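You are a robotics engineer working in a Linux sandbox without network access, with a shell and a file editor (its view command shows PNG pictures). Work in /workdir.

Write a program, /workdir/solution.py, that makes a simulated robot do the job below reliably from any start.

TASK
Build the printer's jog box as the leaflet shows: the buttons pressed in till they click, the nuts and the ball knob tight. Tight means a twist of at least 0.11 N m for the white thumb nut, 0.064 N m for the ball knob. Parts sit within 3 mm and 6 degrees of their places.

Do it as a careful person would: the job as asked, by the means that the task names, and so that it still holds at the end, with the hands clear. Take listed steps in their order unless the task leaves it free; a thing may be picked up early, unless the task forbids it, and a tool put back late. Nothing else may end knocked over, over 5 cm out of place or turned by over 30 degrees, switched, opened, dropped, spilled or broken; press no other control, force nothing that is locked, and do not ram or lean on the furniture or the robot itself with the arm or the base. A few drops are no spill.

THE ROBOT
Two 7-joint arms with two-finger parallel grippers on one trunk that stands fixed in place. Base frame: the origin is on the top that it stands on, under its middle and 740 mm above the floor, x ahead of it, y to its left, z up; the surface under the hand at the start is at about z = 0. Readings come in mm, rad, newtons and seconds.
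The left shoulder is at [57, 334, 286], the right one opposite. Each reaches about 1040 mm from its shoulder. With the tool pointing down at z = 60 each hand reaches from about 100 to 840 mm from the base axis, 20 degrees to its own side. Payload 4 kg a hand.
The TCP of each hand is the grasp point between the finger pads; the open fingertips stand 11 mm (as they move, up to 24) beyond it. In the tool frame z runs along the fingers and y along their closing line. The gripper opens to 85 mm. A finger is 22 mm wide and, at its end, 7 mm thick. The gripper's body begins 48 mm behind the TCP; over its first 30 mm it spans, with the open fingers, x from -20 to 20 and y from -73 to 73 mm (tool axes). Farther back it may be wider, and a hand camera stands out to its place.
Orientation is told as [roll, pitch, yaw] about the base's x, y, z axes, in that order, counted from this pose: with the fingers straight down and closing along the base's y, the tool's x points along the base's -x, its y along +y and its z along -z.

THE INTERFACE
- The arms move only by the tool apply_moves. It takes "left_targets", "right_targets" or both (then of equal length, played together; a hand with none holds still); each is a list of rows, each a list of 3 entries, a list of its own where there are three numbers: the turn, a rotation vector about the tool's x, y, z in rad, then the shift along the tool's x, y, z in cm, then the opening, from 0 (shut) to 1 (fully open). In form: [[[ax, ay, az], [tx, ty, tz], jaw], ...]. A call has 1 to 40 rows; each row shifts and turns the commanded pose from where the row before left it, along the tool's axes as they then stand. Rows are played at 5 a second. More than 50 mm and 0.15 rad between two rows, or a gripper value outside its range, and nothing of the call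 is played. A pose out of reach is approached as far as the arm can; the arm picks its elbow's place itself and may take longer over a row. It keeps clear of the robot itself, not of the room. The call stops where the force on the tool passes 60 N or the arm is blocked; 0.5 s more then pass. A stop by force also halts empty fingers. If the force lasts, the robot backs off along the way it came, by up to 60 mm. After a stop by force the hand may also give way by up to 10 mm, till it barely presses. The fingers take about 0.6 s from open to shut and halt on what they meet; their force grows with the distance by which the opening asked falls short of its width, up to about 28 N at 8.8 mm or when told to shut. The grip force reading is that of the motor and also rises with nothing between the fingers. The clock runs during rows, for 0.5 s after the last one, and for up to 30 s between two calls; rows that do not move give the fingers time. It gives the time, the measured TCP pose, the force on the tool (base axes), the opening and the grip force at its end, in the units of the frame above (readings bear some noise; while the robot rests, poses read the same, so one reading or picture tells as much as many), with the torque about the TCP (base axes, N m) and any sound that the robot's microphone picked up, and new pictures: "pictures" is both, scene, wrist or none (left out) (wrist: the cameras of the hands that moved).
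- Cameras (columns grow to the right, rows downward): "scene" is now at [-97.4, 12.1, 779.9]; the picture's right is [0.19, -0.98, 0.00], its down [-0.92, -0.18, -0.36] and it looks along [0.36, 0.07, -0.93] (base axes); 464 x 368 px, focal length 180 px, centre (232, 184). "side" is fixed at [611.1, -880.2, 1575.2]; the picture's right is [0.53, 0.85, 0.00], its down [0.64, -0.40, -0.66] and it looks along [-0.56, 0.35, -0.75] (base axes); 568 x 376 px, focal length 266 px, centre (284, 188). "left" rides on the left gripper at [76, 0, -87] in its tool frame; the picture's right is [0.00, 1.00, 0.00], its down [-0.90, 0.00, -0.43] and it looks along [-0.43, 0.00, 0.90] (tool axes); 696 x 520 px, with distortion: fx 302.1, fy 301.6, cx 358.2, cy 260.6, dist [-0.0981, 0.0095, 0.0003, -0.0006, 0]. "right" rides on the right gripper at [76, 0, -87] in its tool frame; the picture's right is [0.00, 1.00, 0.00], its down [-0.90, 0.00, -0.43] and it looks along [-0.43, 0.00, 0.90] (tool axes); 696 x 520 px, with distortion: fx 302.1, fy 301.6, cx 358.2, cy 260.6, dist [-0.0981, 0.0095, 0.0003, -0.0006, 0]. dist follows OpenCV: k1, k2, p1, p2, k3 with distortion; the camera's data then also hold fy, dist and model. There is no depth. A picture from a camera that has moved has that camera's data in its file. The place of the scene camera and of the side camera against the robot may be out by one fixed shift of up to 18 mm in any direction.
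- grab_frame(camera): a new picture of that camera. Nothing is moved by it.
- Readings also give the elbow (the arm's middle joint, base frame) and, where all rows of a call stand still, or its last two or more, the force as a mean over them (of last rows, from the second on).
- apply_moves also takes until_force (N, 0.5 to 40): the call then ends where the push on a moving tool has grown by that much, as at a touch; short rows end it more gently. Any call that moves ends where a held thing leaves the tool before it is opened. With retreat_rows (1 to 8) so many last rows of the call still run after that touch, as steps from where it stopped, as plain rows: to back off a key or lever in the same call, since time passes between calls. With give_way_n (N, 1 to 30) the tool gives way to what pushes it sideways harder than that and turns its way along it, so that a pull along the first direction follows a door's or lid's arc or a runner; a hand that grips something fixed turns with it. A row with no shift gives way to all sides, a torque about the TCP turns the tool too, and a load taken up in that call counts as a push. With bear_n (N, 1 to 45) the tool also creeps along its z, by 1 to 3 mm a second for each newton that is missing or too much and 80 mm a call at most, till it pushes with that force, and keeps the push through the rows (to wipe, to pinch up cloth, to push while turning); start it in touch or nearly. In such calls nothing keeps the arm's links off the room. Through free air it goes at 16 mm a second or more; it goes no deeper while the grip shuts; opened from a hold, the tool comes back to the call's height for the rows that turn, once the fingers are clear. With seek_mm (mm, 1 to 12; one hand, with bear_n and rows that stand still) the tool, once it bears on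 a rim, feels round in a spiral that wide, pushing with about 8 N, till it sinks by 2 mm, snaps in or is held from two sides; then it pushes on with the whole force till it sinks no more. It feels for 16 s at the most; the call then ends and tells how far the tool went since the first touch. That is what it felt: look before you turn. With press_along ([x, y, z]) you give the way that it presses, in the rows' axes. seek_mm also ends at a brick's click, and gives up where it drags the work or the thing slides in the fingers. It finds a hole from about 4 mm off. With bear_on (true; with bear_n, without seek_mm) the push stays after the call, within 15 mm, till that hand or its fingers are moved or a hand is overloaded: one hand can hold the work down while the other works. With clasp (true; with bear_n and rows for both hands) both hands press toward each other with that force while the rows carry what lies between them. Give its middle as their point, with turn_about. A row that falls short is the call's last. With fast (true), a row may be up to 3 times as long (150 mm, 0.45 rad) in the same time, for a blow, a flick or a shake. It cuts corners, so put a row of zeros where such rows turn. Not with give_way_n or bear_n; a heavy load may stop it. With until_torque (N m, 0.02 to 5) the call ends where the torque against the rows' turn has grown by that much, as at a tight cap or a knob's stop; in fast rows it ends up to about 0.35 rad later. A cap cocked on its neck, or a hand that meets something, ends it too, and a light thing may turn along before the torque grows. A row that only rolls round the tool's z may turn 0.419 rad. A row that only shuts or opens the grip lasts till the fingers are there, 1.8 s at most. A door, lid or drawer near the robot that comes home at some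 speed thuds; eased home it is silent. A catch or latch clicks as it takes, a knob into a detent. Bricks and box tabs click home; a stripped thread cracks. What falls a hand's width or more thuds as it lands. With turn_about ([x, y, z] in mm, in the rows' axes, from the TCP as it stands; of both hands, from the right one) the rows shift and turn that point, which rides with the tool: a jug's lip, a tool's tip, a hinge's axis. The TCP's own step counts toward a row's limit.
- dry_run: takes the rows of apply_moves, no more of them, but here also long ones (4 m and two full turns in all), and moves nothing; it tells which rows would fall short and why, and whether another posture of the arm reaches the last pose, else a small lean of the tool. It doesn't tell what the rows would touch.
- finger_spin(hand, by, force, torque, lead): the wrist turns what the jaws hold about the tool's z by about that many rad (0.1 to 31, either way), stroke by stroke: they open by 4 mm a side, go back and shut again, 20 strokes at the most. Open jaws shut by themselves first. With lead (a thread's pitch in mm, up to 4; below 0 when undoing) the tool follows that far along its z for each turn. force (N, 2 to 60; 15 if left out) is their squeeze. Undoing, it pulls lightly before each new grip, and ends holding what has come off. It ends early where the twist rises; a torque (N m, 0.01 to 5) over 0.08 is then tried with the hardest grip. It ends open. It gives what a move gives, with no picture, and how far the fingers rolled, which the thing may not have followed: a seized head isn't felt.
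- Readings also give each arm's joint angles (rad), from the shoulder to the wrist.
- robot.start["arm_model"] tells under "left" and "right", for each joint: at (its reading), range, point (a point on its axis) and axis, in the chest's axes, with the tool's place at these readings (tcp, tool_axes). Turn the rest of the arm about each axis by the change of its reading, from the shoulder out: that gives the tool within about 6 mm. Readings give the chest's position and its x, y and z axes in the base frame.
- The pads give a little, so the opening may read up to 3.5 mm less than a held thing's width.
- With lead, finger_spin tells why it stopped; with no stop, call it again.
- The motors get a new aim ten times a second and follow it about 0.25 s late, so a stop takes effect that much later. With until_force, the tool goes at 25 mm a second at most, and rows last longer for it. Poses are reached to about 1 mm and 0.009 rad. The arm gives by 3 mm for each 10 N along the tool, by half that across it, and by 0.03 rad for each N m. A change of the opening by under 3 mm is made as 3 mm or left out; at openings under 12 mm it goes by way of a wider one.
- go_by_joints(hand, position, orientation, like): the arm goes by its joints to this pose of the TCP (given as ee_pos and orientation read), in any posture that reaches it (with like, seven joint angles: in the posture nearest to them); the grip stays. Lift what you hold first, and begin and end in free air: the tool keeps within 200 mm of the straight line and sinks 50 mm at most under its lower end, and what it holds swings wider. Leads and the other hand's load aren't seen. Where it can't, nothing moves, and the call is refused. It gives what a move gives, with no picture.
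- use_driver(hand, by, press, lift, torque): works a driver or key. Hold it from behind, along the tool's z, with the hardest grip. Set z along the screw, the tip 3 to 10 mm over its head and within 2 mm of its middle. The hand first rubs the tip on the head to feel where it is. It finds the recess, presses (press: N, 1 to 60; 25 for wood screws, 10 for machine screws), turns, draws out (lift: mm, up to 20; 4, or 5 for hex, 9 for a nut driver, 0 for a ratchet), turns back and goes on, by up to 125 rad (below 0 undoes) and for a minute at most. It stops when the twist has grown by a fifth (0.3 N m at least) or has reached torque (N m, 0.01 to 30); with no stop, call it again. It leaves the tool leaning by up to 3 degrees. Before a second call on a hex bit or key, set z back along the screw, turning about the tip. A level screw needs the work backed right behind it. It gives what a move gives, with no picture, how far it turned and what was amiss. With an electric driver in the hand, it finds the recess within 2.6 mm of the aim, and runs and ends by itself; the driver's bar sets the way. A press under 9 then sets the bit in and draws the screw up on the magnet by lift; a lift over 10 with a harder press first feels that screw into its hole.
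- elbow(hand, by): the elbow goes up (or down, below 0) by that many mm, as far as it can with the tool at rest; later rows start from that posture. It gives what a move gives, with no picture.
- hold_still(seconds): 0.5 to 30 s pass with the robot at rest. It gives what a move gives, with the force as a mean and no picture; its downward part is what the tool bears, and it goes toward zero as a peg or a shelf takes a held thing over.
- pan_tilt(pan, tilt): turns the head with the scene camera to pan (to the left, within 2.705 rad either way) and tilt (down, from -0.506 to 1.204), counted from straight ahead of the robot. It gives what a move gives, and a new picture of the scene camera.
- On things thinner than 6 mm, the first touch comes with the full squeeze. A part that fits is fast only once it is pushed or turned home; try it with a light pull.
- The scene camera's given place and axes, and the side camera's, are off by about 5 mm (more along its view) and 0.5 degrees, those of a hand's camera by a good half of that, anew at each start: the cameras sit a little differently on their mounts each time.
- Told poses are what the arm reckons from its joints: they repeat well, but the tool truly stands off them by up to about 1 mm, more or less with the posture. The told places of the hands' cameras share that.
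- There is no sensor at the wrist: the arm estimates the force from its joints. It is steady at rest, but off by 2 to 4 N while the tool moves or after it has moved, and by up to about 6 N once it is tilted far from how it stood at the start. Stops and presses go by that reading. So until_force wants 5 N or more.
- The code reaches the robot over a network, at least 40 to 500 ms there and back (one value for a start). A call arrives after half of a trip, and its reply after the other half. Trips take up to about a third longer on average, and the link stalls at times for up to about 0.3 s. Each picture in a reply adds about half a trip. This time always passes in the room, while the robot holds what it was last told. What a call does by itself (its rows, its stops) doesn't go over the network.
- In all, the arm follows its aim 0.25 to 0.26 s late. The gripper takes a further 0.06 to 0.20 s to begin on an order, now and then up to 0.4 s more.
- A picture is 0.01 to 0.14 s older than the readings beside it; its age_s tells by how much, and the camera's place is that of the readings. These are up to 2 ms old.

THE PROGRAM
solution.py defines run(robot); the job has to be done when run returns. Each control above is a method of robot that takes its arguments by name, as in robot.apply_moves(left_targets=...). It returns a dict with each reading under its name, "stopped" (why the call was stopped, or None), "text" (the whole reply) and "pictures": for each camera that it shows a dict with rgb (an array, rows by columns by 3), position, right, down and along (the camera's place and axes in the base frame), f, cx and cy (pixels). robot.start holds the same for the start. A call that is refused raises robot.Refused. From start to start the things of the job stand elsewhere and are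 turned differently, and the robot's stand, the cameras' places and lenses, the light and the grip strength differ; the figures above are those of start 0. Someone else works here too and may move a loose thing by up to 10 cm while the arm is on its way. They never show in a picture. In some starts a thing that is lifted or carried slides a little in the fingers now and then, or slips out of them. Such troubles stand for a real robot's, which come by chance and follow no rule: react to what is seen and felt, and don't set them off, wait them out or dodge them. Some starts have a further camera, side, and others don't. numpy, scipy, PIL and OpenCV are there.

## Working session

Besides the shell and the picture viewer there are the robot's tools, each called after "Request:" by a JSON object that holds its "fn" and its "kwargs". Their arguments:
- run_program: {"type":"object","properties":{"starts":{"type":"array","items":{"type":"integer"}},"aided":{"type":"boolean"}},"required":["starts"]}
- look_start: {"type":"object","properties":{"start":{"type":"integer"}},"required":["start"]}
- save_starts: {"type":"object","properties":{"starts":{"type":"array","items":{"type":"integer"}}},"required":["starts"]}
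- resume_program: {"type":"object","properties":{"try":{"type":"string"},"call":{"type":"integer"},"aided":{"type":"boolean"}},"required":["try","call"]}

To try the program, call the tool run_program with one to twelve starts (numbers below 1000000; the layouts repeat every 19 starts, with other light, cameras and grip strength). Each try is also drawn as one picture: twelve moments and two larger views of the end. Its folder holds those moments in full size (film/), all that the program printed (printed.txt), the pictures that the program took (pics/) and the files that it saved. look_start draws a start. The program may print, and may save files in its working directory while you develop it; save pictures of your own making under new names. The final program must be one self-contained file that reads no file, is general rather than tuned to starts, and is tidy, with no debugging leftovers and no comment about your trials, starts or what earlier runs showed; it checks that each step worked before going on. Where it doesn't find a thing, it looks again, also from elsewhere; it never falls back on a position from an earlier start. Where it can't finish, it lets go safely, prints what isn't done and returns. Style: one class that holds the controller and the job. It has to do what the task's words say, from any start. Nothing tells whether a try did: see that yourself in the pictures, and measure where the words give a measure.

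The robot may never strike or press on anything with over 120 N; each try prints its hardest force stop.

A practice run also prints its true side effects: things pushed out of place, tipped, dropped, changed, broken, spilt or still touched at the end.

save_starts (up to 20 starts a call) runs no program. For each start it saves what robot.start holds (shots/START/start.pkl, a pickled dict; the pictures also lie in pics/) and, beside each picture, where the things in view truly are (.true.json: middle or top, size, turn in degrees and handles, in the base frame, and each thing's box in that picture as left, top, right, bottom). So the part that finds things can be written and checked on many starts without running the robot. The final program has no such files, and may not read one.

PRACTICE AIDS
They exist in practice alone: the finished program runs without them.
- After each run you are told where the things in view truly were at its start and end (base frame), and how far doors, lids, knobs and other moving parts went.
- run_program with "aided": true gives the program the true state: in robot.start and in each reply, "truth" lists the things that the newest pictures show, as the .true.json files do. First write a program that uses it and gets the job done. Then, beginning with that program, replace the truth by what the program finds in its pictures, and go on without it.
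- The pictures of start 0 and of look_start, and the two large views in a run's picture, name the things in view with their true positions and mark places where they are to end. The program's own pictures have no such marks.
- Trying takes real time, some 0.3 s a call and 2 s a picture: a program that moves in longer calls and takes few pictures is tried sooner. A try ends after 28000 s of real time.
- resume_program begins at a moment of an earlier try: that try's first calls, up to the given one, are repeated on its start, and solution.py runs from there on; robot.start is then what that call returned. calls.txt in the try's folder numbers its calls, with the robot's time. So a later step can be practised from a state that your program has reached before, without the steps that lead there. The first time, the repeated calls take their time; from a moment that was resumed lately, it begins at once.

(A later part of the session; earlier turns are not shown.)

```bash
cd /workdir; cat src/c_fitting.py src/d_finding.py
```

```text
# ---------------------------------------------------------------- pictures

# Chroma (two numbers), its spread along and across that hue, log brightness and its spread.
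PAINTS = {
    'board': (-0.023, -0.031, 0.006, 0.004, 0.0, 0.24), 'wood': (0.051, 0.105, 0.016, 0.007, -0.08, 0.25),
    'mat': (-0.142, -0.033, 0.018, 0.010, -0.37, 0.2), 'white': (0.001, 0.002, 0.010, 0.005, 0.08, 0.3),
    'black': (-0.003, -0.004, 0.025, 0.016, -0.85, 0.28), 'dark': (0.01, 0.01, 0.08, 0.06, -1.2, 0.22),
    'blue': (-0.082, -0.206, 0.06, 0.014, -0.15, 0.25),
    'teal': (-0.16, -0.09, 0.05, 0.016, -0.2, 0.35), 'green': (-0.2, 0.032, 0.07, 0.016, -0.4, 0.35),
    'yellow': (0.042, 0.25, 0.08, 0.013, -0.25, 0.35), 'orange': (0.2, 0.27, 0.07, 0.03, -0.33, 0.25),
    'red': (0.3, 0.16, 0.11, 0.022, -0.38, 0.3)}
GROUNDS = ('board', 'wood', 'mat', 'blue')
LOOKS_LIKE = {'metal': ('white', 'black'), 'brass': ('wood', 'yellow'), 'cyan': ('teal',), 'print': ('white', 'blue')}
TONES = np.array([[0.3, 0.5, 0.2], [1, -1, 0], [0.5, 0.5, -1]], np.float32)


def paint_odds(colours):
    """Likelihood of each paint for white-balanced colours."""
    red, green, blue = np.moveaxis(colours.astype(np.float32), -1, 0)
    total = red + green + blue + 60
    first, second, light = (red - green) / total, ((red + green) / 2 - blue) / total, np.log(total / 450)
    grain, odds = (1.5 / total) ** 2, []
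    for a, b, along, across, mean, spread in PAINTS.values():
        cos, sin = (float(value) for value in unit(np.array([a, b])))
        along, across = along ** 2 + grain, across ** 2 + grain
        miss = (((first - a) * cos + (second - b) * sin) ** 2 / along
                + ((second - b) * cos - (first - a) * sin) ** 2 / across)
        bright = np.exp(-0.5 * np.minimum(((light - mean) / spread) ** 2, 25))
        odds.append((1 + miss / 5) ** -3.5 * bright / (np.sqrt(along * across) * spread))
    return np.array(odds)


def white_balance(views):
    """Channel gains under which a camera's pictures show the known paints best."""
    colours = np.concatenate([cv2.blur(view.rgb, (3, 3))[::9, ::9][view.clear[::9, ::9] > 0] for view in views])
    colours = colours[::max(1, len(colours) // 2500)]
    gains = np.full(3, 150 / np.percentile(colours.mean(1), 75))
    for step in (0.02, 0.004):
        steps = np.exp(np.arange(-9, 10) * step)
        trials = [gains * [a, 1, b] / np.cbrt(a * b) for a in steps for b in steps]
        gains = max(trials, key=lambda trial: np.log(paint_odds(colours * trial).sum(0) + 30).sum())
    return gains.astype(np.float32)


def make_view(picture, hand, tool, width):
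    axes = np.c_[picture['right'], picture['down'], picture['along']]
    told = frame(picture['position'], Rotation.from_matrix(axes).as_matrix())
    rgb = np.asarray(picture['rgb'], np.uint8)
    view = Record(hand=hand, tool=tool, width=width, told=told, pose=told, blockers=[], shares=None,
                  focal=np.array([picture['f'], picture.get('fy', picture['f'])]),
                  centre=np.array([picture['cx'], picture['cy']]), dist=np.array(picture.get('dist', np.zeros(5))),
                  rgb=rgb, clear=np.zeros(rgb.shape[:2], np.float32))
    view.clear[4:-4, 4:-4] = 1
    hide(view, finger_solids(width), tool, 10)
    return view


def adjust(view, mount, gains):
    """Applies what is known of the camera's mount and colour cast."""
    view.pose = view.told @ offset(mount)
    colours = cv2.GaussianBlur(view.rgb * gains, (0, 0), 0.7)
    view.tones = colours @ TONES.T
    odds = paint_odds(colours)
    view.shares = dict(zip(PAINTS, (255 * odds / (odds.sum(0) + 1)).astype(np.uint8)))
    view.shares['black'] += view.shares.pop('dark')
    view.clear[4:-4, 4:-4] = 1
    hide(view, finger_solids(view.width), view.tool, 2)


def changed(view, **fields):
    return Record(**{**vars(view), **fields})


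def hide(view, solids, pose, margin):
    """Takes what these solids cover out of the part of the picture that is used."""
    for solid in solids:
        corners = carry(pose, solid.corners)
        corners = corners[(corners - view.pose[:3, 3]) @ view.pose[:3, 2] > 0]
        if len(corners) > 2:
            outline = cv2.convexHull(np.round(project(view, corners)).astype(np.int32))
            cv2.fillConvexPoly(view.clear, outline, 0)
            cv2.polylines(view.clear, [outline], True, 0, 2 * margin)


def project(view, points):
    local = (points - view.pose[:3, 3]) @ view.pose[:3, :3]
    depth = np.maximum(local[..., 2], np.hypot(local[..., 0], local[..., 1]) / 2.2 + 1e-6)
    x, y = local[..., 0] / depth, local[..., 1] / depth
    k1, k2, p1, p2, k3 = view.dist
    r = x * x + y * y
    radial = 1 + r * (k1 + r * (k2 + r * k3))
    bent = np.stack([x * radial + 2 * p1 * x * y + p2 * (r + 2 * x * x),
                     y * radial + p1 * (r + 2 * y * y) + 2 * p2 * x * y], -1)
    return bent * view.focal + view.centre


def sample(image, pixels):
    """Values of an image at any array of pixel places; 0 outside it."""
    flat = pixels.reshape(-1, 2).astype(np.float32)
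    grid = np.concatenate([flat, np.zeros((256 - len(flat) % 256, 2), np.float32)]).reshape(-1, 256, 2)
    values = cv2.remap(image, grid, None, cv2.INTER_LINEAR)
    return values.reshape(-1, *image.shape[2:])[:len(flat)].reshape(pixels.shape[:-1] + image.shape[2:])


# ---------------------------------------------------------------- fitting shapes to edges

def edge_points(body, which, part):
    start, end = body.edges[which, 0], body.edges[which, 1]
    return start + (end - start) * part[:, None]


def blocked(body, pose, points, eye):
    """Which points a body hides from the eye."""
    points, eye = carry(invert(pose), points), carry(invert(pose), eye)
    ways = unit(eye - points)
    near = norm(np.cross(body.middle - points, ways)) < body.radius
    enter, leave = ray_depths(body.solids, points[near], ways[near], inset=0.1)
    near[near] = ((enter < leave) & (leave > 1.5)).any(0)
    return near


def contour(body, pose, view, most=260):
    """Points on the edges of a body that show in a view, with their outward normals in the picture."""
    eye = carry(invert(pose), view.pose[:3, 3])
    start, end, one, other = body.edges.transpose(1, 0, 2)
    sight = eye - start
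    front = (one * sight).sum(1) > 0, (other * sight).sum(1) > 0
    shown = (front[0] != front[1]) | (body.sharp & front[0])
    length = shown * norm(np.cross(end - start, unit(sight))) / norm(sight) * view.focal[0]
    total = np.cumsum(length)
    stops = np.arange(0.7, total[-1], max(1.5, total[-1] / most))
    which = np.searchsorted(total, stops)
    part = 1 - (total[which] - stops) / length[which]
    local = edge_points(body, which, part)
    sight = unit(eye - local)
    outward = unit(np.cross((end - start)[which], sight))
    outward *= np.where((outward * (one + other)[which]).sum(1) < 0, -1, 1)[:, None]
    enter, leave = ray_depths(body.solids, local, sight, inset=0.1)
    seen = ~((enter < leave) & (leave > 0)).any(0)
    enter, leave = ray_depths(body.solids, local + 0.5 * outward, sight)
    outer = ~(enter < leave).any(0)
    first, second = (normals[which] @ pose[2, :3] for normals in (one, other))
    both = (front[0] & front[1])[which]
    outward = np.where(both[:, None], unit(np.cross(sight, (end - start)[which])), outward)
    brighter = np.where(both, (first - second) * np.sign(((one - other)[which] * outward).sum(1)),
                        1 - np.where(front[0][which], first, second))
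    points = carry(pose, local)
    pixels = project(view, points)
    tangent = unit(project(view, carry(pose, local + 0.1 * unit(end - start)[which])) - pixels)
    normal = tangent[:, ::-1] * [1, -1]
    aside = project(view, carry(pose, local + outward)) - pixels
    normal *= np.where((normal * aside).sum(1) < 0, -1, 1)[:, None]
    seen &= sample(view.clear, pixels) > 0.99
    for blocker, blocker_pose in view.blockers:
        if blocker is not body:
            seen &= ~blocked(blocker, blocker_pose, points, view.pose[:3, 3])
    return Record(points=local[seen], pixels=pixels[seen], normal=normal[seen], outer=outer[seen],
                  brighter=(np.round(brighter) * ~outer)[seen], paints=set(body.skin.paints) & set(view.shares))


def nearest_edges(view, line, reach):
    """Offset to the likeliest edge along each normal, and a weight for it."""
    steps = np.arange(-reach - 1.5, reach + 1.6, 0.5)
    places = line.pixels[:, None] + steps[:, None] * line.normal[:, None]
    tangent = line.normal[:, None, ::-1] * [1, -1]
    colour = sum(sample(view.tones, places + side * tangent) for side in (-1.2, 0, 1.2)) / 3
    strength = norm(colour[:, 2:] - colour[:, :-2]) / (colour[..., 0].mean(1, keepdims=True) + 40)
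    left, middle, right, steps = strength[:, :-2], strength[:, 1:-1], strength[:, 2:], steps[2:-2]
    merit = (middle >= left) * (middle > right) * np.minimum(middle, 0.08 + 0.2 * middle)
    if POL[0] and len(line.paints) == 1:
        merit *= np.where(line.brighter[:, None] * (colour[:, 3:-1, 0] - colour[:, 1:-3, 0]) < 0, POL[0], 1)
    if POL[1]:
        paint = sum(sample(view.shares[name], places) / 255 for name in line.paints)
        merit *= np.where(line.outer[:, None], np.clip(POL[1] + 2 * (paint[:, :-4] - paint[:, 4:]), 0.1, 1), 1)
    merit *= np.exp(-0.5 * (steps / (0.6 * reach)) ** 2) * (sample(view.clear, places[:, 2:-2]) > 0.5)
    best = np.arange(len(merit)), merit.argmax(1)
    left, middle, right = left[best], middle[best], right[best]
    miss = steps[best[1]] + 0.25 * (right - left) / np.maximum(2 * middle - left - right, 1e-6)
    weight = (merit[best] > 0) * middle ** 2 / (middle ** 2 + 0.04 ** 2)
    return np.where(weight > 0, miss, 0), weight


def fit(scene, spread, reaches, start=None, most=260):
    """Finds the numbers for which the edges of scene(numbers) lie on those in the pictures.

    scene gives a list of (body, pose, view); spread is how far each number may be from zero.
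    """
    spread = np.maximum(spread, 1e-5)
    numbers = np.zeros(len(spread)) if start is None else np.array(start, float)
    for reach in reaches:
        items = scene(numbers)
        lines = [contour(*item, most) for item in items]
        found = [nearest_edges(item[2], line, reach) for item, line in zip(items, lines)]
        miss, weight = (np.concatenate(column) for column in zip(*found))
        weight *= np.concatenate([np.where(line.outer, 1.0, 0.6) for line in lines])
        slopes = []
        for step in np.diag(spread * 1e-3):
            moved = [project(view, carry(pose, line.points)) - line.pixels
                     for (_, pose, view), line in zip(scene(numbers + step), lines)]
            slopes.append(np.concatenate([(m * line.normal).sum(1) for m, line in zip(moved, lines)]) * 1e3)
        slopes, change = np.array(slopes).T, np.zeros(len(spread))
        for _ in range(5):
            trust = 0.5 * weight / (1 + ((miss - slopes @ change) / (0.3 * reach)) ** 2) ** 2
            change = np.linalg.solve(slopes.T * trust @ slopes + np.eye(len(spread)),
                                     slopes.T @ (trust * miss) - numbers / spread)
        numbers += change * spread
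    return numbers


def refine(body, pose, views, spread, reaches=(4, 3, 2, 2)):
    """The pose fitted to the edges in the views; spread tells how far it may shift and turn."""
    def moved(numbers):
        return nudge(pose, numbers[:3], numbers[3:], body.middle)

    return moved(fit(lambda numbers: [(body, moved(numbers), view) for view in views], spread, reaches))


def edge_support(body, pose, views):
    """Share of a body's edges that the pictures bear out."""
    hits, count = 0.0, 20.0
    for view in views:
        line = contour(body, pose, view)
        miss, weight = nearest_edges(view, line, 2)
        worth = np.where(line.outer, 1.0, 0.5)
        hits, count = hits + (worth * weight * np.exp(-0.5 * (miss / 0.8) ** 2)).sum(), count + worth.sum()
    return hits / count

POL=[0.2,0.3]


# ---------------------------------------------------------------- finding shapes by their paints

def evidence(body, view):
    """For each paint of a body, how far each pixel speaks for it (1) or against it (-1)."""
    paints, index = np.unique(body.skin.paints, return_inverse=True)
    layers = []
    for paint in paints:
        worth = {name: -0.15 for name in view.shares}
        worth.update({name: 0.3 for name in paints if name in worth})
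        worth.update({name: -0.3 if paint == 'metal' else -1 for name in GROUNDS})
        worth.update({name: 1 for name in LOOKS_LIKE.get(paint, [paint])})
        layers.append(sum(view.shares[name] * np.float32(value / 255) for name, value in worth.items()))
    glint = view.shares['white'] * np.float32(('white' not in paints) / 255)
    return Record(view=view, layers=np.array(layers + [glint]) * view.clear, index=index)


def overlap(body, poses, proof):
    """For each pose: the area in pixels on which the picture agrees with the body, and the area in view."""
    skin, view = body.skin, proof.view
    axes, origins = poses[:, :3, :3], poses[:, :3, 3]
    sight = view.pose[:3, 3] - origins - axes @ body.middle
    eyes = unit(np.einsum('hji,hj->hi', axes, sight))
    area = np.maximum(eyes @ skin.normals.T, 0) * skin.shown[(eyes @ SIGHTS.T).argmax(1)]
    area *= (view.focal[0] / norm(sight))[:, None] ** 2
    pixels = project(view, skin.spots @ axes.transpose(0, 2, 1) + origins[:, None])
    columns, rows = np.moveaxis(np.clip(pixels + 0.5, 0, np.array(view.clear.shape[::-1]) - 1).astype(int), -1, 0)
    mirrors = unit(unit(sight) + Z)
    shiny = np.einsum('hji,hj->hi', axes, mirrors) @ skin.normals.T > 0.9
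    agreement = proof.layers[proof.index, rows, columns] + 0.8 * shiny * proof.layers[-1, rows, columns]
    return (area * agreement).sum(1), (area * view.clear[rows, columns]).sum(1)


def climb(body, poses, views, spread, rounds, batch):
    """Moves poses at random toward a better overlap, dropping the worse ones; gives the best."""
    proofs, chance = [evidence(body, view) for view in views], np.random.default_rng(0)
    scales = [norm(view.pose[:3, 3] - carry(poses[0], body.middle)) / view.focal[0] for view in views]

    def merit(trials):
        return sum(overlap(body, trials, proof)[0] * scale for proof, scale in zip(proofs, scales))

    poses = np.array(poses)
    merits = merit(poses)
    for number in range(rounds):
        best = np.argsort(-merits)[:max(6, batch >> (number + 1))]
        poses, merits, tries = poses[best], merits[best], batch // len(best)
        steps = chance.normal(size=(len(best) * tries, 6)) * spread * 0.72 ** number
        steps *= chance.random(steps.shape) < 0.7
        trials = nudge(np.repeat(poses, tries, axis=0), steps[:, :3], steps[:, 3:], body.middle)
        found = merit(trials).reshape(len(best), tries)
        better = found.max(1) > merits
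        poses[better] = trials.reshape(len(best), tries, 4, 4)[np.arange(len(best)), found.argmax(1)][better]
        merits = np.maximum(merits, found.max(1))
    return poses[merits.argmax()]


def likeness(body, pose, views):
    """How well both the paints and the edges in the views bear a pose out, from 0 to 1."""
    agreed, shown = sum(np.concatenate(overlap(body, pose[None], evidence(body, view))) for view in views)
    return max(agreed, 0) / (shown + 100) * edge_support(body, pose, views)


def blobs(views, paint, radius, heights):
    """Places on a map of heights where the views show a patch of a paint with about this radius, best first."""
    step = 3.0
    grid = np.stack(np.meshgrid(np.arange(-60, 720, step), np.arange(-660, 660, step), [0], indexing='ij'), -1)[:, :, 0]
    grid[..., 2] = heights[cells(grid)]
    total, count = 0, 0.3
    for view in views:
        pixels = project(view, grid)
        seen = sample(view.clear, pixels)
        share = sample(view.shares[paint], pixels) * seen / 255
        inner, outer, inner_seen, outer_seen = (cv2.GaussianBlur(image, (0, 0), size * radius / step)
                                                for image in (share, seen) for size in (0.55, 1.7))
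        weight = np.maximum(2 * inner_seen - 1, 0) * unit(view.pose[:3, 3] - grid)[..., 2] ** 2
        total = total + weight * (inner / (inner_seen + 1e-3) - 1.5 * outer / (outer_seen + 1e-3))
        count = count + weight
    response = (total / count).astype(np.float32)
    peaks = (response >= cv2.dilate(response, np.ones((9, 9)))) & (response > 0.04)
    return grid[peaks][np.argsort(-response[peaks])], -np.sort(-response[peaks])


def views_of(place, views, most=4):
    """The nearest views that show a place and what is round it."""
    ring = place + 15 * np.array([X, Y, -X, -Y])
    showing = [view for view in views if sample(view.clear, project(view, ring)).min() > 0.5]
    return sorted(showing, key=lambda view: norm(view.pose[:3, 3] - place))[:most]


def resting(body, axes, places):
    """Poses in which a body, turned so, rests with its middle over these places."""
    lowest = (axes @ body.corners.T)[..., 2, :].min(-1)
    return frame(places - (axes @ body.middle) * [1, 1, 0] - np.multiply.outer(lowest, Z), axes)


def find_flat(body, views, height, xs, ys, yaws=(0,)):
    """Pose of a large thing that stands level at a known height."""
    guesses = [frame((x, y, height), turn(yaw * Z)) for x in xs for y in ys for yaw in yaws]
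    pose = climb(body, guesses, views, [15, 15, 0, 0, 0, 0.1], rounds=8, batch=96)
    return refine(body, pose, views, [8, 8, 0, 0, 0, 0.04], (10, 6, 4, 3))


def recognise(body, place, tilts, views):
    """Pose of a small part near a place on the ground, tipped by about one of these angles."""
    axes = np.array([turn(yaw * Z) @ turn(angle * Y) for yaw in np.arange(12) * np.pi / 6 for angle in tilts])
    pose = climb(body, resting(body, axes, place), views, [5, 5, 3, 0.2, 0.2, 0.2], rounds=7, batch=64)
    return refine(body, pose, views, [2, 2, 2, 0.1, 0.1, 0.1])


def study(body, place, ground, views):
    """Pose and likeness of a small part in close views; it is taken for upright unless they speak against it."""
    poses = [recognise(body, place, tilts, views) for tilts in ((0, 0.5), (np.pi / 2,), (np.pi,))]
    poses.append(refine(body, poses[1] @ nudge(frame(), spin=np.pi * Y, pivot=body.middle), views, [2, 2, 2, 0.1, 0.1, 0.1]))
    upright = nudge(poses[0], spin=swing(poses[0][:3, 2], Z), pivot=body.middle)
    upright[2, 3] = ground[cells(upright[:3, 3] + circle(5, 0, 8))].max()
    poses.append(refine(body, upright, views, [2, 2, 0, 0, 0, 0.1]))
    scores = np.array([likeness(body, pose, views) for pose in poses]) * [1, 1, 0.85, 1, 1.15]
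    return poses[scores.argmax()], scores.max()
```

```bash
cd /workdir; cat src/e_planning.py
```

```text
# ---------------------------------------------------------------- reach and room

SIDES = {'left': 1, 'right': -1}
DOWN = np.diag([-1.0, 1.0, -1.0])
UPPER_ARM, FOREARM, WRIST = 421.0, 314.0, 310.0
CELL, MAP_CORNER, MAP_SIZE = 2.0, np.array([-300, -900]), np.array([650, 900])
COLUMNS = [(60, 330, 52), (60, -330, 52), (-20, 0, 50)]


def shoulder(hand):
    return np.array([60.0, 330 * SIDES[hand], 286])


def downward(yaw, pitch=0.0):
    """Tool axes with the fingers down; a positive pitch raises the camera."""
    return turn(np.multiply.outer(yaw, Z)) @ turn(np.multiply.outer(pitch, Y)) @ DOWN


def lean(tools):
    return np.pi - tilt(tools)


def posture(hand, tools):
    """With the elbow up: the angle of the last joint, and a cost that soars near the arm's limits."""
    x, y, z = np.moveaxis(tools[..., :3, :3], -1, 0)
    span = tools[..., :3, 3] - WRIST * z - shoulder(hand)
    length, way = norm(span)[..., None], unit(span)
    along = np.minimum((length ** 2 + UPPER_ARM ** 2 - FOREARM ** 2) / (2 * length), UPPER_ARM)
    forearm = unit(span - way * along - unit(Z - way * way[..., 2:]) * np.sqrt(UPPER_ARM ** 2 - along ** 2))
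    hinge, level = np.cross(forearm, z), unit(np.cross(Z, way))
    hinge = hinge * np.sign((hinge * level).sum(-1, keepdims=True)) + 0.3 * level
    roll = SIDES[hand] * np.arctan2(-(hinge * x).sum(-1), -(hinge * y).sum(-1))
    bend = np.arccos(np.clip((forearm * z).sum(-1), -1, 1))
    excess = np.array([(285 - length[..., 0]) / 15, (length[..., 0] - 650) / 25, (230 - norm(span[..., :2])) / 20,
                       (bend - 1.7) / 0.12, (abs(roll) - 2.2) / 0.35])
    strain = (np.maximum(excess, 0) ** 2).sum(0)
    return roll, np.where(strain < 6, strain, np.inf)


def cells(points):
    index = np.clip(np.round((points[..., :2] - MAP_CORNER) / CELL).astype(int), 0, MAP_SIZE - 1)
    return index[..., 0], index[..., 1]


def relief(things):
    """Map of the greatest height of the things at each place."""
    heights = np.zeros(MAP_SIZE, np.float32)
    for thing in things:
        rows, columns = (np.arange(index.min(), index.max() + 1)
                         for index in cells(carry(thing.pose, thing.body.corners)))
        grid = np.stack(np.meshgrid(rows, columns, [0], indexing='ij'), -1).reshape(-1, 3)
        starts = carry(invert(thing.pose), grid * CELL + [*MAP_CORNER, 0])
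        enter, leave = ray_depths(thing.body.solids, starts, thing.pose[2:3, :3])
        np.maximum.at(heights, (grid[:, 0], grid[:, 1]), np.where(enter < leave, leave, 0).max(0))
    return heights


def widened(heights, margin):
    """The map with everything grown sideways, and with the robot's own columns in it."""
    size = 2 * int(margin / CELL) + 1
    heights = cv2.dilate(heights, np.ones((size, size), np.uint8))
    for x, y, radius in COLUMNS:
        row, column = cells(np.array([x, y]))
        cv2.circle(heights, (int(column), int(row)), int(radius / CELL), 800, -1)
    return heights


def gaps(tools, probes, *maps):
    """For each map and tool pose, how high the lowest probe stands over it."""
    found = []
    for first in range(0, len(tools), 200):
        points = carry(tools[first:first + 200], probes)
        index = cells(points)
        found.append([(points[..., 2] - heights[index]).min(1) for heights in maps])
    return np.concatenate(found, axis=1)


def crowding(tools, probes, heights):
    """A cost that grows as the hand comes near things."""
    short = gaps(tools, probes, *(widened(heights, margin) for margin in (2, 6, 14))) < 0.5
    return np.where(short[0], np.inf, 2.0 * short[1] + 0.5 * short[2])


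def sweep(hand, start, goal, roll):
    """Poses from start to goal that skirt the arm's own foot and keep its last joint in range."""
    share = np.linspace(0, 1, 60)[:, None]
    places = start[:3, 3] + share * (goal - start)[:3, 3]
    out = (places - shoulder(hand)) * [1, 1, 0]
    least = np.linspace(*np.minimum(norm(out[[0, -1]]), 300), len(share))
    places += unit(out) * np.maximum(least - norm(out), 0)[:, None]
    leans = [swing(-Z, pose[:3, 2]) for pose in (start, goal)]
    yaws = [heading(turn(-leaning) @ -pose[:3, 0]) for leaning, pose in zip(leans, (start, goal))]

    def path(laps):
        spins = yaws[0] + share[:, 0] * (wrap(yaws[1] - yaws[0]) + 2 * np.pi * laps)
        return frame(places, turn(leans[0] + share * (leans[1] - leans[0])) @ downward(spins))

    def last_roll(tools):
        return abs(np.unwrap(np.r_[roll, posture(hand, tools)[0]])[-1])

    return min(map(path, (0, -1, 1)), key=last_roll)


def paced(path, stride, eased=True):
    """A pose for each row along a path, with a gentle start and end."""
    path = np.asarray(path)
    axes = Rotation.from_matrix(path[:, :3, :3])
    effort = np.maximum(norm(np.diff(path[:, :3, 3], axis=0)) / stride, (axes[1:] * axes[:-1].inv()).magnitude() / 0.14)
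    clock = np.r_[0, np.cumsum(effort + 1e-6)]
    beats = np.ones(int(np.ceil(clock[-1])))
    if eased and clock[-1] > 0.3:
        beats = np.r_[0.4, beats[1:], 0.45, 0.15]
    times = np.minimum(np.cumsum(beats) / beats.sum(), 1) * clock[-1]
    places = np.stack([np.interp(times, clock, column) for column in path[:, :3, 3].T], -1)
    return list(frame(places, Slerp(clock, axes)(times).as_matrix()))


# ---------------------------------------------------------------- holding and fitting the parts

def handling(paint, radius, width, tips, band, entry, home, top, length=0, spins=24, at=(0, 0), force=8, torque=None):
    """How a kind of part is found, held and fitted.

    It shows as a patch of this paint and radius. The pads meet it, width apart, over this band of
    height and this length to either side, the fingertips standing tips over its underside. In the
    case's frame it can catch at the height entry and ends at the height home; top is its own height
    where it is pressed.
    """
    return Record(**{**locals(), 'spins': np.arange(spins) * 2 * np.pi / spins + (np.pi / 2 if at[0] else 0)})


KINDS = {
    'joystick': handling('black', 24, 42, 17, (0, 28), RIB_TOP, CASE_FLOOR, 78, length=15, spins=4),
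    'radio': handling('red', 16, 26, 4.5, (0, 9), RIB_TOP, CASE_FLOOR, 13, length=16, spins=2),
    'battery': handling('teal', 20, 34, 5.5, (5, 12), RIB_TOP, CASE_FLOOR, 17, length=14, spins=2),
    'panel': handling('blue', 80, 14.6, 8, (5, 25), STUD_TOP, CASE_RIM, 5, length=20, spins=2, at=(57, 0)),
    'nut': handling('white', 12, 23.4, 3, (3, 13.6), STUD_TOP, PANEL_TOP, 14, torque=0.155),
    'stop button': handling('red', 15, 30.8, 16, (29, 37.5), PANEL_TOP, 32.7, 40.5, force=30),
    'collar': handling('black', 14, 32, 2, (0, 8), 76, PANEL_TOP, 12),
    'ball': handling('orange', 16, 33.6, 6, (12, 17), 82, 76, 31.2, torque=0.09),
    **{paint + ' button': handling(paint, 14, 28, 11.5, (18.5, 23.3), PANEL_TOP, 32.7, 28.6, force=30)
       for paint in ('white', 'green', 'yellow', 'black')}}
STEPS = ([(kind, 0, y) for kind, (y, _, _) in BAYS.items()] + [('panel', 0, 0)] + [('nut', x, y) for x, y in STUDS]
         + HOLES + [(kind, 0, BAYS['joystick'][0]) for kind in ('collar', 'ball')])


def plain_grips(how):
    """Tool poses in a part's own frame, straight from above."""
    return frame((*how.at, how.tips + fingertip(how.width)), downward(how.spins))


def leaning_grips(how):
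    """Tool poses in a part's own frame, from all sides, with how far inside the pads' rim they meet it."""
    spin, pitch, aside, depth = np.array(list(itertools.product(
        how.spins, np.radians(np.arange(-150, 151, 10)), (-6, 0, 6), np.arange(-4, 15, 2)))).T
    tip, middle = fingertip(how.width), np.mean(how.band)
    grips = frame((0, 0, middle), downward(spin, pitch)) @ frame(np.c_[aside, 0 * aside, depth - tip])
    along, up = (values.ravel() for values in np.meshgrid(np.linspace(-1, 1, 7) * how.length, np.linspace(*how.band, 5)))
    met = frame(axes=turn(np.outer(spin, Z)))
    x, _, z = np.moveaxis(carry(invert(grips) @ met, np.c_[along, 0 * along, up]), -1, 0)
    hold = np.minimum(11 - abs(x), tip - z).max(1)
    return grips[hold > 3], hold[hold > 3]


def sightings(place, distance):
    """Tool poses whose camera has a place in the part of its picture that the fingers leave free."""
    yaw, pitch, ray, scale = np.array(list(itertools.product(
        np.arange(16) * np.pi / 8, (0, -0.4, 0.4), range(5), (1, 1.35)))).T
    rays = unit(np.array([[-0.2, 0.62, 1], [-0.2, -0.62, 1], [-0.5, 0, 1], [0.1, 0.3, 1], [0.1, -0.3, 1]]))
    offsets = EYE + rays[ray.astype(int)] * (distance * scale)[:, None]
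    return frame(place, downward(yaw, pitch)) @ frame(-offsets)
```

```bash
cd /workdir; sed -n 1,300p src/f_job.py
```

```text
# ---------------------------------------------------------------- the job

# Where the left hand looks at the table from: x, y, yaw, pitch. The right hand mirrors it.
STATIONS = ([(440, 210, 0.5, 0), (260, 170, 1.57, -0.1), (300, 280, 3.1, -0.1), (340, 370, 4.4, -0.2)],
            [(300, 520, 4.6, 0), (450, 400, 2.0, 0), (450, 120, 1.2, 0), (330, 20, 3.1, -0.1), (200, 100, 3.3, -0.2)])
YAWS = np.arange(12) * np.pi / 6


class JogBoxBuilder:
    """Drives one arm at a time, keeps track of what stands where, and goes through the leaflet's steps.

    A thing is a record of kind, body and pose. A held part also has a grip, the tool's pose in its
    frame, and a fitted one a seat, its pose in the case's frame. Setbacks are raised as RuntimeError.
    """

    def __init__(self, robot):
        self.robot, self.readings = robot, robot.start
        self.shapes = kit_shapes()
        self.hand, self.held = 'right', None
        self.opening = dict.fromkeys(SIDES, OPEN)
        self.mounts, self.gains = dict.fromkeys(SIDES, np.zeros(6)), {}
        self.board = self.leaflet = self.case = None
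        self.loose, self.fitted, self.blanks = [], [], []

    # ------------------------------------------------------------ readings and plain moves

    def tool(self):
        axes = Rotation.from_euler('xyz', self.readings[self.hand + '_orientation']).as_matrix()
        return frame(self.readings[self.hand + '_ee_pos'], axes @ DOWN)

    def width(self):
        return self.readings[self.hand + '_grip_width']

    def call(self, control, **arguments):
        try:
            return getattr(self.robot, control)(**arguments)
        except self.robot.Refused as refusal:
            raise RuntimeError(f'{control} was refused: {refusal}') from refusal

    def targets(self, poses):
        steps = invert(np.array([self.tool()] + poses[:-1])) @ poses
        return [[turn_between(frame(), step).tolist(), (step[:3, 3] / 10).tolist(), self.opening[self.hand] / OPEN]
                for step in steps]

    def play(self, poses, **options):
        """Plays a row for each pose. Only a call with options is meant to be stopped."""
        rows = self.targets(poses)
        for first in range(0, len(rows), 40):
            self.readings = self.call('apply_moves', **{self.hand + '_targets': rows[first:first + 40]}, **options)
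            if self.held and (self.width() < KINDS[self.held.kind].width - 6 or 'left the tool' in self.readings['text']):
                self.held.pose = self.held_pose()
                self.held = None
                raise RuntimeError('the part slipped out of the fingers')
            if self.readings['stopped']:
                break
        if not options and (self.readings['stopped'] or norm((self.tool() - poses[-1])[:3, 3]) > 12):
            raise RuntimeError(self.readings['stopped'] or 'the arm fell short')

    def move(self, goal, stride=20, **options):
        self.play(paced([self.tool(), goal], stride, eased=not options), **options)

    def back_off(self, distance):
        self.move(self.tool() @ frame(-distance * Z))

    def settle(self, goal, points=np.zeros((1, 3))):
        """Corrects the tool till these points of its frame stand where the goal has them."""
        self.move(goal)
        for _ in range(5):
            tool = self.tool()
            miss = carry(goal, points) - carry(tool, points)
            if norm(miss * [1, 1, 0.4]).max() < 0.35:
                break
            spin = turn_between(tool, goal) * (len(points) > 1)
            self.play([nudge(tool, 0.7 * miss.mean(0), 0.7 * spin, points.mean(0))])

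    def lower(self, depth, force=6, stride=1.2):
        """Goes straight down till it meets something; gives how far it got."""
        start = self.tool()
        self.move(nudge(start, -depth * Z), stride, until_force=force)
        return (start - self.tool())[2, 3]

    def set_opening(self, opening):
        self.opening[self.hand] = min(opening, OPEN)
        self.play([self.tool()])

    # ------------------------------------------------------------ getting about

    def things(self, but=None):
        everything = [self.board, self.leaflet, self.case] + self.loose + self.fitted
        return [thing for thing in everything if thing and thing is not but and thing is not self.held]

    def held_pose(self):
        return self.tool() @ invert(self.held.grip)

    def effort(self, hand, tools):
        """Cost of taking a hand to each of these poses."""
        roll, strain = posture(hand, tools)
        rolled = abs(roll - self.readings[hand + '_joint angles'][6])
        distance = norm(tools[:, :3, 3] - self.readings[hand + '_ee_pos'])
        return strain + 0.35 * rolled + distance / 400 + lean(tools) ** 2 + (hand != self.hand)

    def use(self, hand):
        if hand != self.hand:
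            self.park()
            self.hand = hand

    def park(self):
        self.opening[self.hand] = OPEN
        self.travel_to_best(frame((330, 560 * SIDES[self.hand], 260), downward(YAWS)))

    def travel(self, goal, beyond=()):
        """Goes to a pose over all that is in the way; tells whether the arm can, and can go on beyond it."""
        start = self.tool()
        probes = hand_probes(self.width(), max(self.opening[self.hand], self.width()) if self.held else OPEN)
        if self.held:
            probes = np.r_[probes, carry(invert(self.held.grip), self.held.body.skin.spots)]
        across = sweep(self.hand, start, goal, self.readings[self.hand + '_joint angles'][6])
        lift = 15 - gaps(across, probes, widened(np.maximum(relief(self.things()), 45), 20))[0]
        level = (across[:, 2, 3] + lift)[lift > 0].max(initial=0)
        across[:, 2, 3] = np.maximum(across[:, 2, 3], level)
        legs = [([start, across[0]], 20), (across, 30 if self.held else 42), ([across[-1], goal], 20)]
        poses = sum((paced(path, stride) for path, stride in legs), [])
        trial = poses[::-(len(poses) // 36 + 1)][::-1] + list(beyond)
        if level > 400 or 'short' in self.call('dry_run', **{self.hand + '_targets': self.targets(trial)})['text']:
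            return False
        self.play(poses)
        return True

    def travel_to_best(self, goals, costs=0, beyond=None):
        """Goes to the cheapest of these poses that the arm can reach, if need be by way of free air; gives its index."""
        costs = costs + self.effort(self.hand, goals)
        for _ in range(2):
            for index in np.argsort(costs)[:min(10, np.isfinite(costs).sum())]:
                if self.travel(goals[index], [] if beyond is None else [beyond[index]]):
                    return index
            self.travel(frame((380, 250 * SIDES[self.hand], 260), downward(np.pi)))
        raise RuntimeError('there is no way for the arm')

    # ------------------------------------------------------------ looking

    def look(self):
        view = make_view(self.call('grab_frame', camera=self.hand)['pictures'][self.hand], self.hand, self.tool(), self.width())
        if self.hand in self.gains:
            adjust(view, self.mounts[self.hand], self.gains[self.hand])
        return view

    def unblocked(self, views, but=None):
        """The views with the other known things as blockers, and without the leaflet's drawings."""
        blockers = [(thing.body, thing.pose) for thing in self.things(but) if thing is not self.board]
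        views = [changed(view, blockers=blockers, clear=view.clear.copy()) for view in views]
        for view in views:
            hide(view, self.leaflet.body.solids, self.leaflet.pose, 0)
        return views

    def look_round(self, thing, count=2):
        """Close views of a thing from different sides."""
        place = carry(thing.pose, thing.body.middle)
        tools = sightings(place, 160 + thing.body.radius)
        eyes = carry(tools, [EYE])[:, 0]
        rays = place + np.linspace(0.2, 1, 20)[:, None] * (eyes - place)[:, None]
        hidden = (rays[..., 2] < widened(relief(self.things(but=thing)), 14)[cells(rays)]).any(1)
        tight = gaps(tools, hand_probes(OPEN), widened(relief(self.things()), 20))[0] < 15
        costs = np.where(tight, np.inf, norm(eyes - place) / 30 + 8 * hidden)
        self.use(min(SIDES, key=lambda hand: (costs + self.effort(hand, tools)).min() + norm(place - shoulder(hand)) / 150))
        self.opening[self.hand], views = OPEN, []
        for _ in range(count):
            index = self.travel_to_best(tools, costs)
            views.append(self.look())
            costs = costs + 8 * np.maximum(1 - norm(unit(eyes - place) - unit(eyes[index] - place)), 0)
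        return views

    def survey(self, stations):
        """Views of the whole table, from both hands."""
        views = []
        for hand in sorted(SIDES, key=lambda hand: hand != self.hand):
            self.use(hand)
            side, self.opening[hand] = SIDES[hand], OPEN
            for x, y, yaw, pitch in stations:
                if self.travel(frame((x, side * y, 250), downward(side * yaw, pitch))):
                    views.append(self.look())
        return views

    def thing(self, kind, pose):
        return Record(kind=kind, body=self.shapes[kind], pose=pose)

    def take_stock(self):
        """Finds everything, and the true mounts of the cameras."""
        self.use('left')
        views = self.survey(STATIONS[0])
        for hand in SIDES:
            self.gains[hand] = white_balance([view for view in views if view.hand == hand])
        for view in views:
            adjust(view, self.mounts[view.hand], self.gains[view.hand])
        self.leaflet = self.thing('leaflet', find_flat(self.shapes['leaflet'], views, 0, range(420, 620, 40), range(-300, 350, 50)))
        self.find_case(views)
        panel = self.find_panel(views)
        for hand in ('right', 'left'):
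            self.calibrate(hand)
        for view in views:
            view.pose = view.told @ offset(self.mounts[view.hand])
        bare = self.unblocked(views)
        for view, thing in itertools.product(bare, (self.case, panel)):
            hide(view, thing.body.solids, thing.pose, 2)
        x, y, _ = self.case.pose[:3, 3]
        self.board = self.thing('board', find_flat(self.shapes['board'], bare, 0, x + np.arange(-80, 81, 40), y + np.arange(-80, 81, 40)))
        self.list_parts(views)

    def find_case(self, views):
        closed = [part for part in self.fitted if part.kind == 'panel']
        body, height = (closed[0].body, BOARD_TOP + CASE_RIM) if closed else (self.shapes['case'], BOARD_TOP)
        pose = find_flat(body, self.unblocked(views, but=self.case) if not closed else views, height, range(180, 500, 40), range(-300, 320, 40))
        self.case = self.thing('case', pose)
        self.set_case(pose)

    def set_case(self, pose):
        self.case.pose = frame((*pose[:2, 3], BOARD_TOP), turn(heading(pose[:3, 0]) * Z))
        for part in self.fitted:
            part.pose = self.case.pose @ part.seat

    def find_panel(self, views):
        body = self.shapes['panel']
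        poses = [find_flat(body, views, height, range(120, 600, 40), range(-400, 560, 40)) for height in (REST_TOP, 5)]
        panel = self.thing('panel', max(poses, key=lambda pose: likeness(body, pose, views)))
        self.loose = [part for part in self.loose if part.kind != 'panel'] + [panel]
        return panel

    def calibrate(self, hand):
        """Turns the camera round over the case, and finds the mount for which all those views agree."""
        self.use(hand)
        place, views = self.case.pose[:3, 3], []
        rolls = np.array([-2.1, -0.7, 0.7, 2.1]) * (-1 if self.readings[hand + '_joint angles'][6] > 0 else 1)
        for roll, height in zip(rolls, (170, 120, 120, 170)):
            yaw = np.pi + heading(place - shoulder(hand)) - SIDES[hand] * roll
            if self.travel(frame(place + height * Z, downward(yaw))):
                views.append(self.look())

        def scene(numbers):
            pose = nudge(self.case.pose, numbers[6:9] * [1, 1, 0], numbers[8] * Z)
            return [(self.case.body, pose, changed(view, pose=view.told @ offset(numbers))) for view in views]

        numbers = fit(scene, [3, 3, 3, 0.005, 0.005, 0.005, 4, 4, 0.03], (14, 10, 7, 5, 3, 2, 2), most=600)
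        items = scene(numbers)
        if len(views) < 3 or edge_support(self.case.body, items[0][1], [view for _, _, view in items]) < 0.25:
            raise RuntimeError('the case was not made out')
        self.mounts[hand] = numbers[:6]
        self.set_case(items[0][1])

    def ground(self):
        """Map of the surfaces that a small part can rest on."""
        large = [thing for thing in self.things() if thing.kind in ('board', 'case', 'panel')]
        return cv2.morphologyEx(relief(large), cv2.MORPH_OPEN, np.ones((9, 9), np.uint8))

    def list_parts(self, views):
        """Makes the list of small parts that are still to be fitted anew from these views."""
        wanted = [kind for kind, _, _ in STEPS[len(self.fitted):] if kind != 'panel']
        self.loose = [part for part in self.loose if part.kind == 'panel']
        ground, views, found = self.ground(), self.unblocked(views), []
        for kind in sorted(set(wanted)):
            how, body = KINDS[kind], self.shapes[kind]
            places, strengths = blobs(views, how.paint, how.radius, ground + min(body.middle[2] + 3, 25))
            for place, strength in zip(places[:10], strengths):
                showing = views_of(place, views)
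                if showing:
                    pose = recognise(body, [*place[:2], ground[cells(place)]], (0, 0.3, np.pi / 2), showing)
                    doubts = sum(norm((blank - place)[:2]) < 25 for blank in self.blanks)
                    score = likeness(body, pose, showing) * min(strength / 0.25, 1) / 2 ** doubts
                    found.append((score * (3 if kind == 'joystick' and score > 0.15 else 1), kind, pose))
        for score, kind, pose in sorted(found, key=lambda entry: -entry[0]):
            if score > 0.04 and kind in wanted and not self.taken(carry(pose, self.shapes[kind].middle)):
                wanted.remove(kind)
                self.loose.append(self.thing(kind, pose))

    def taken(self, place, but=None):
        """Whether a known part stands at a place."""
        covered = any(part.kind == 'panel' for part in self.fitted)
        return any(norm((carry(part.pose, part.body.middle) - place) * [1, 1, 0.5]) < KINDS[part.kind].radius + 6
                   for part in self.loose + self.fitted
                   if part is not but and part.kind != 'panel' and not (covered and part.kind in ('radio', 'battery')))

    def examine(self, part):
        """Looks at a loose part closely and puts its kind and pose right; tells whether it is there."""
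        if part.kind == 'panel':
            part.views = self.unblocked(self.look_round(part), but=part)
            part.pose = refine(part.body, part.pose, part.views, [4, 4, 2, 0.02, 0.02, 0.03], (10, 6, 4, 3, 2))
            return likeness(part.body, part.pose, part.views) > 0.25
        for count in (2, 3):
            views = self.unblocked(self.look_round(part, count), but=part)
            how, ground, expected = KINDS[part.kind], self.ground(), carry(part.pose, part.body.middle)
            places, strengths = blobs(views, how.paint, how.radius, ground + min(part.body.middle[2] + 3, 25))
            places = [expected] + [place for place in places[strengths > 0.12] if 15 < norm((place - expected)[:2]) < 140]
            rivals = {kind for kind, _, _ in STEPS[len(self.fitted):] if KINDS[kind].paint == how.paint} | {part.kind}
            best = 0.2, None, None
            for place in [place for place in places if not self.taken(place, but=part)][:4]:
                for kind in sorted(rivals):
                    pose, score = study(self.shapes[kind], [*place[:2], ground[cells(place)]], ground, views)
                    if score > best[0] and not self.taken(carry(pose, self.shapes[kind].middle), but=part):
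                        best = score, kind, pose
                if best[0] > 0.35:
```

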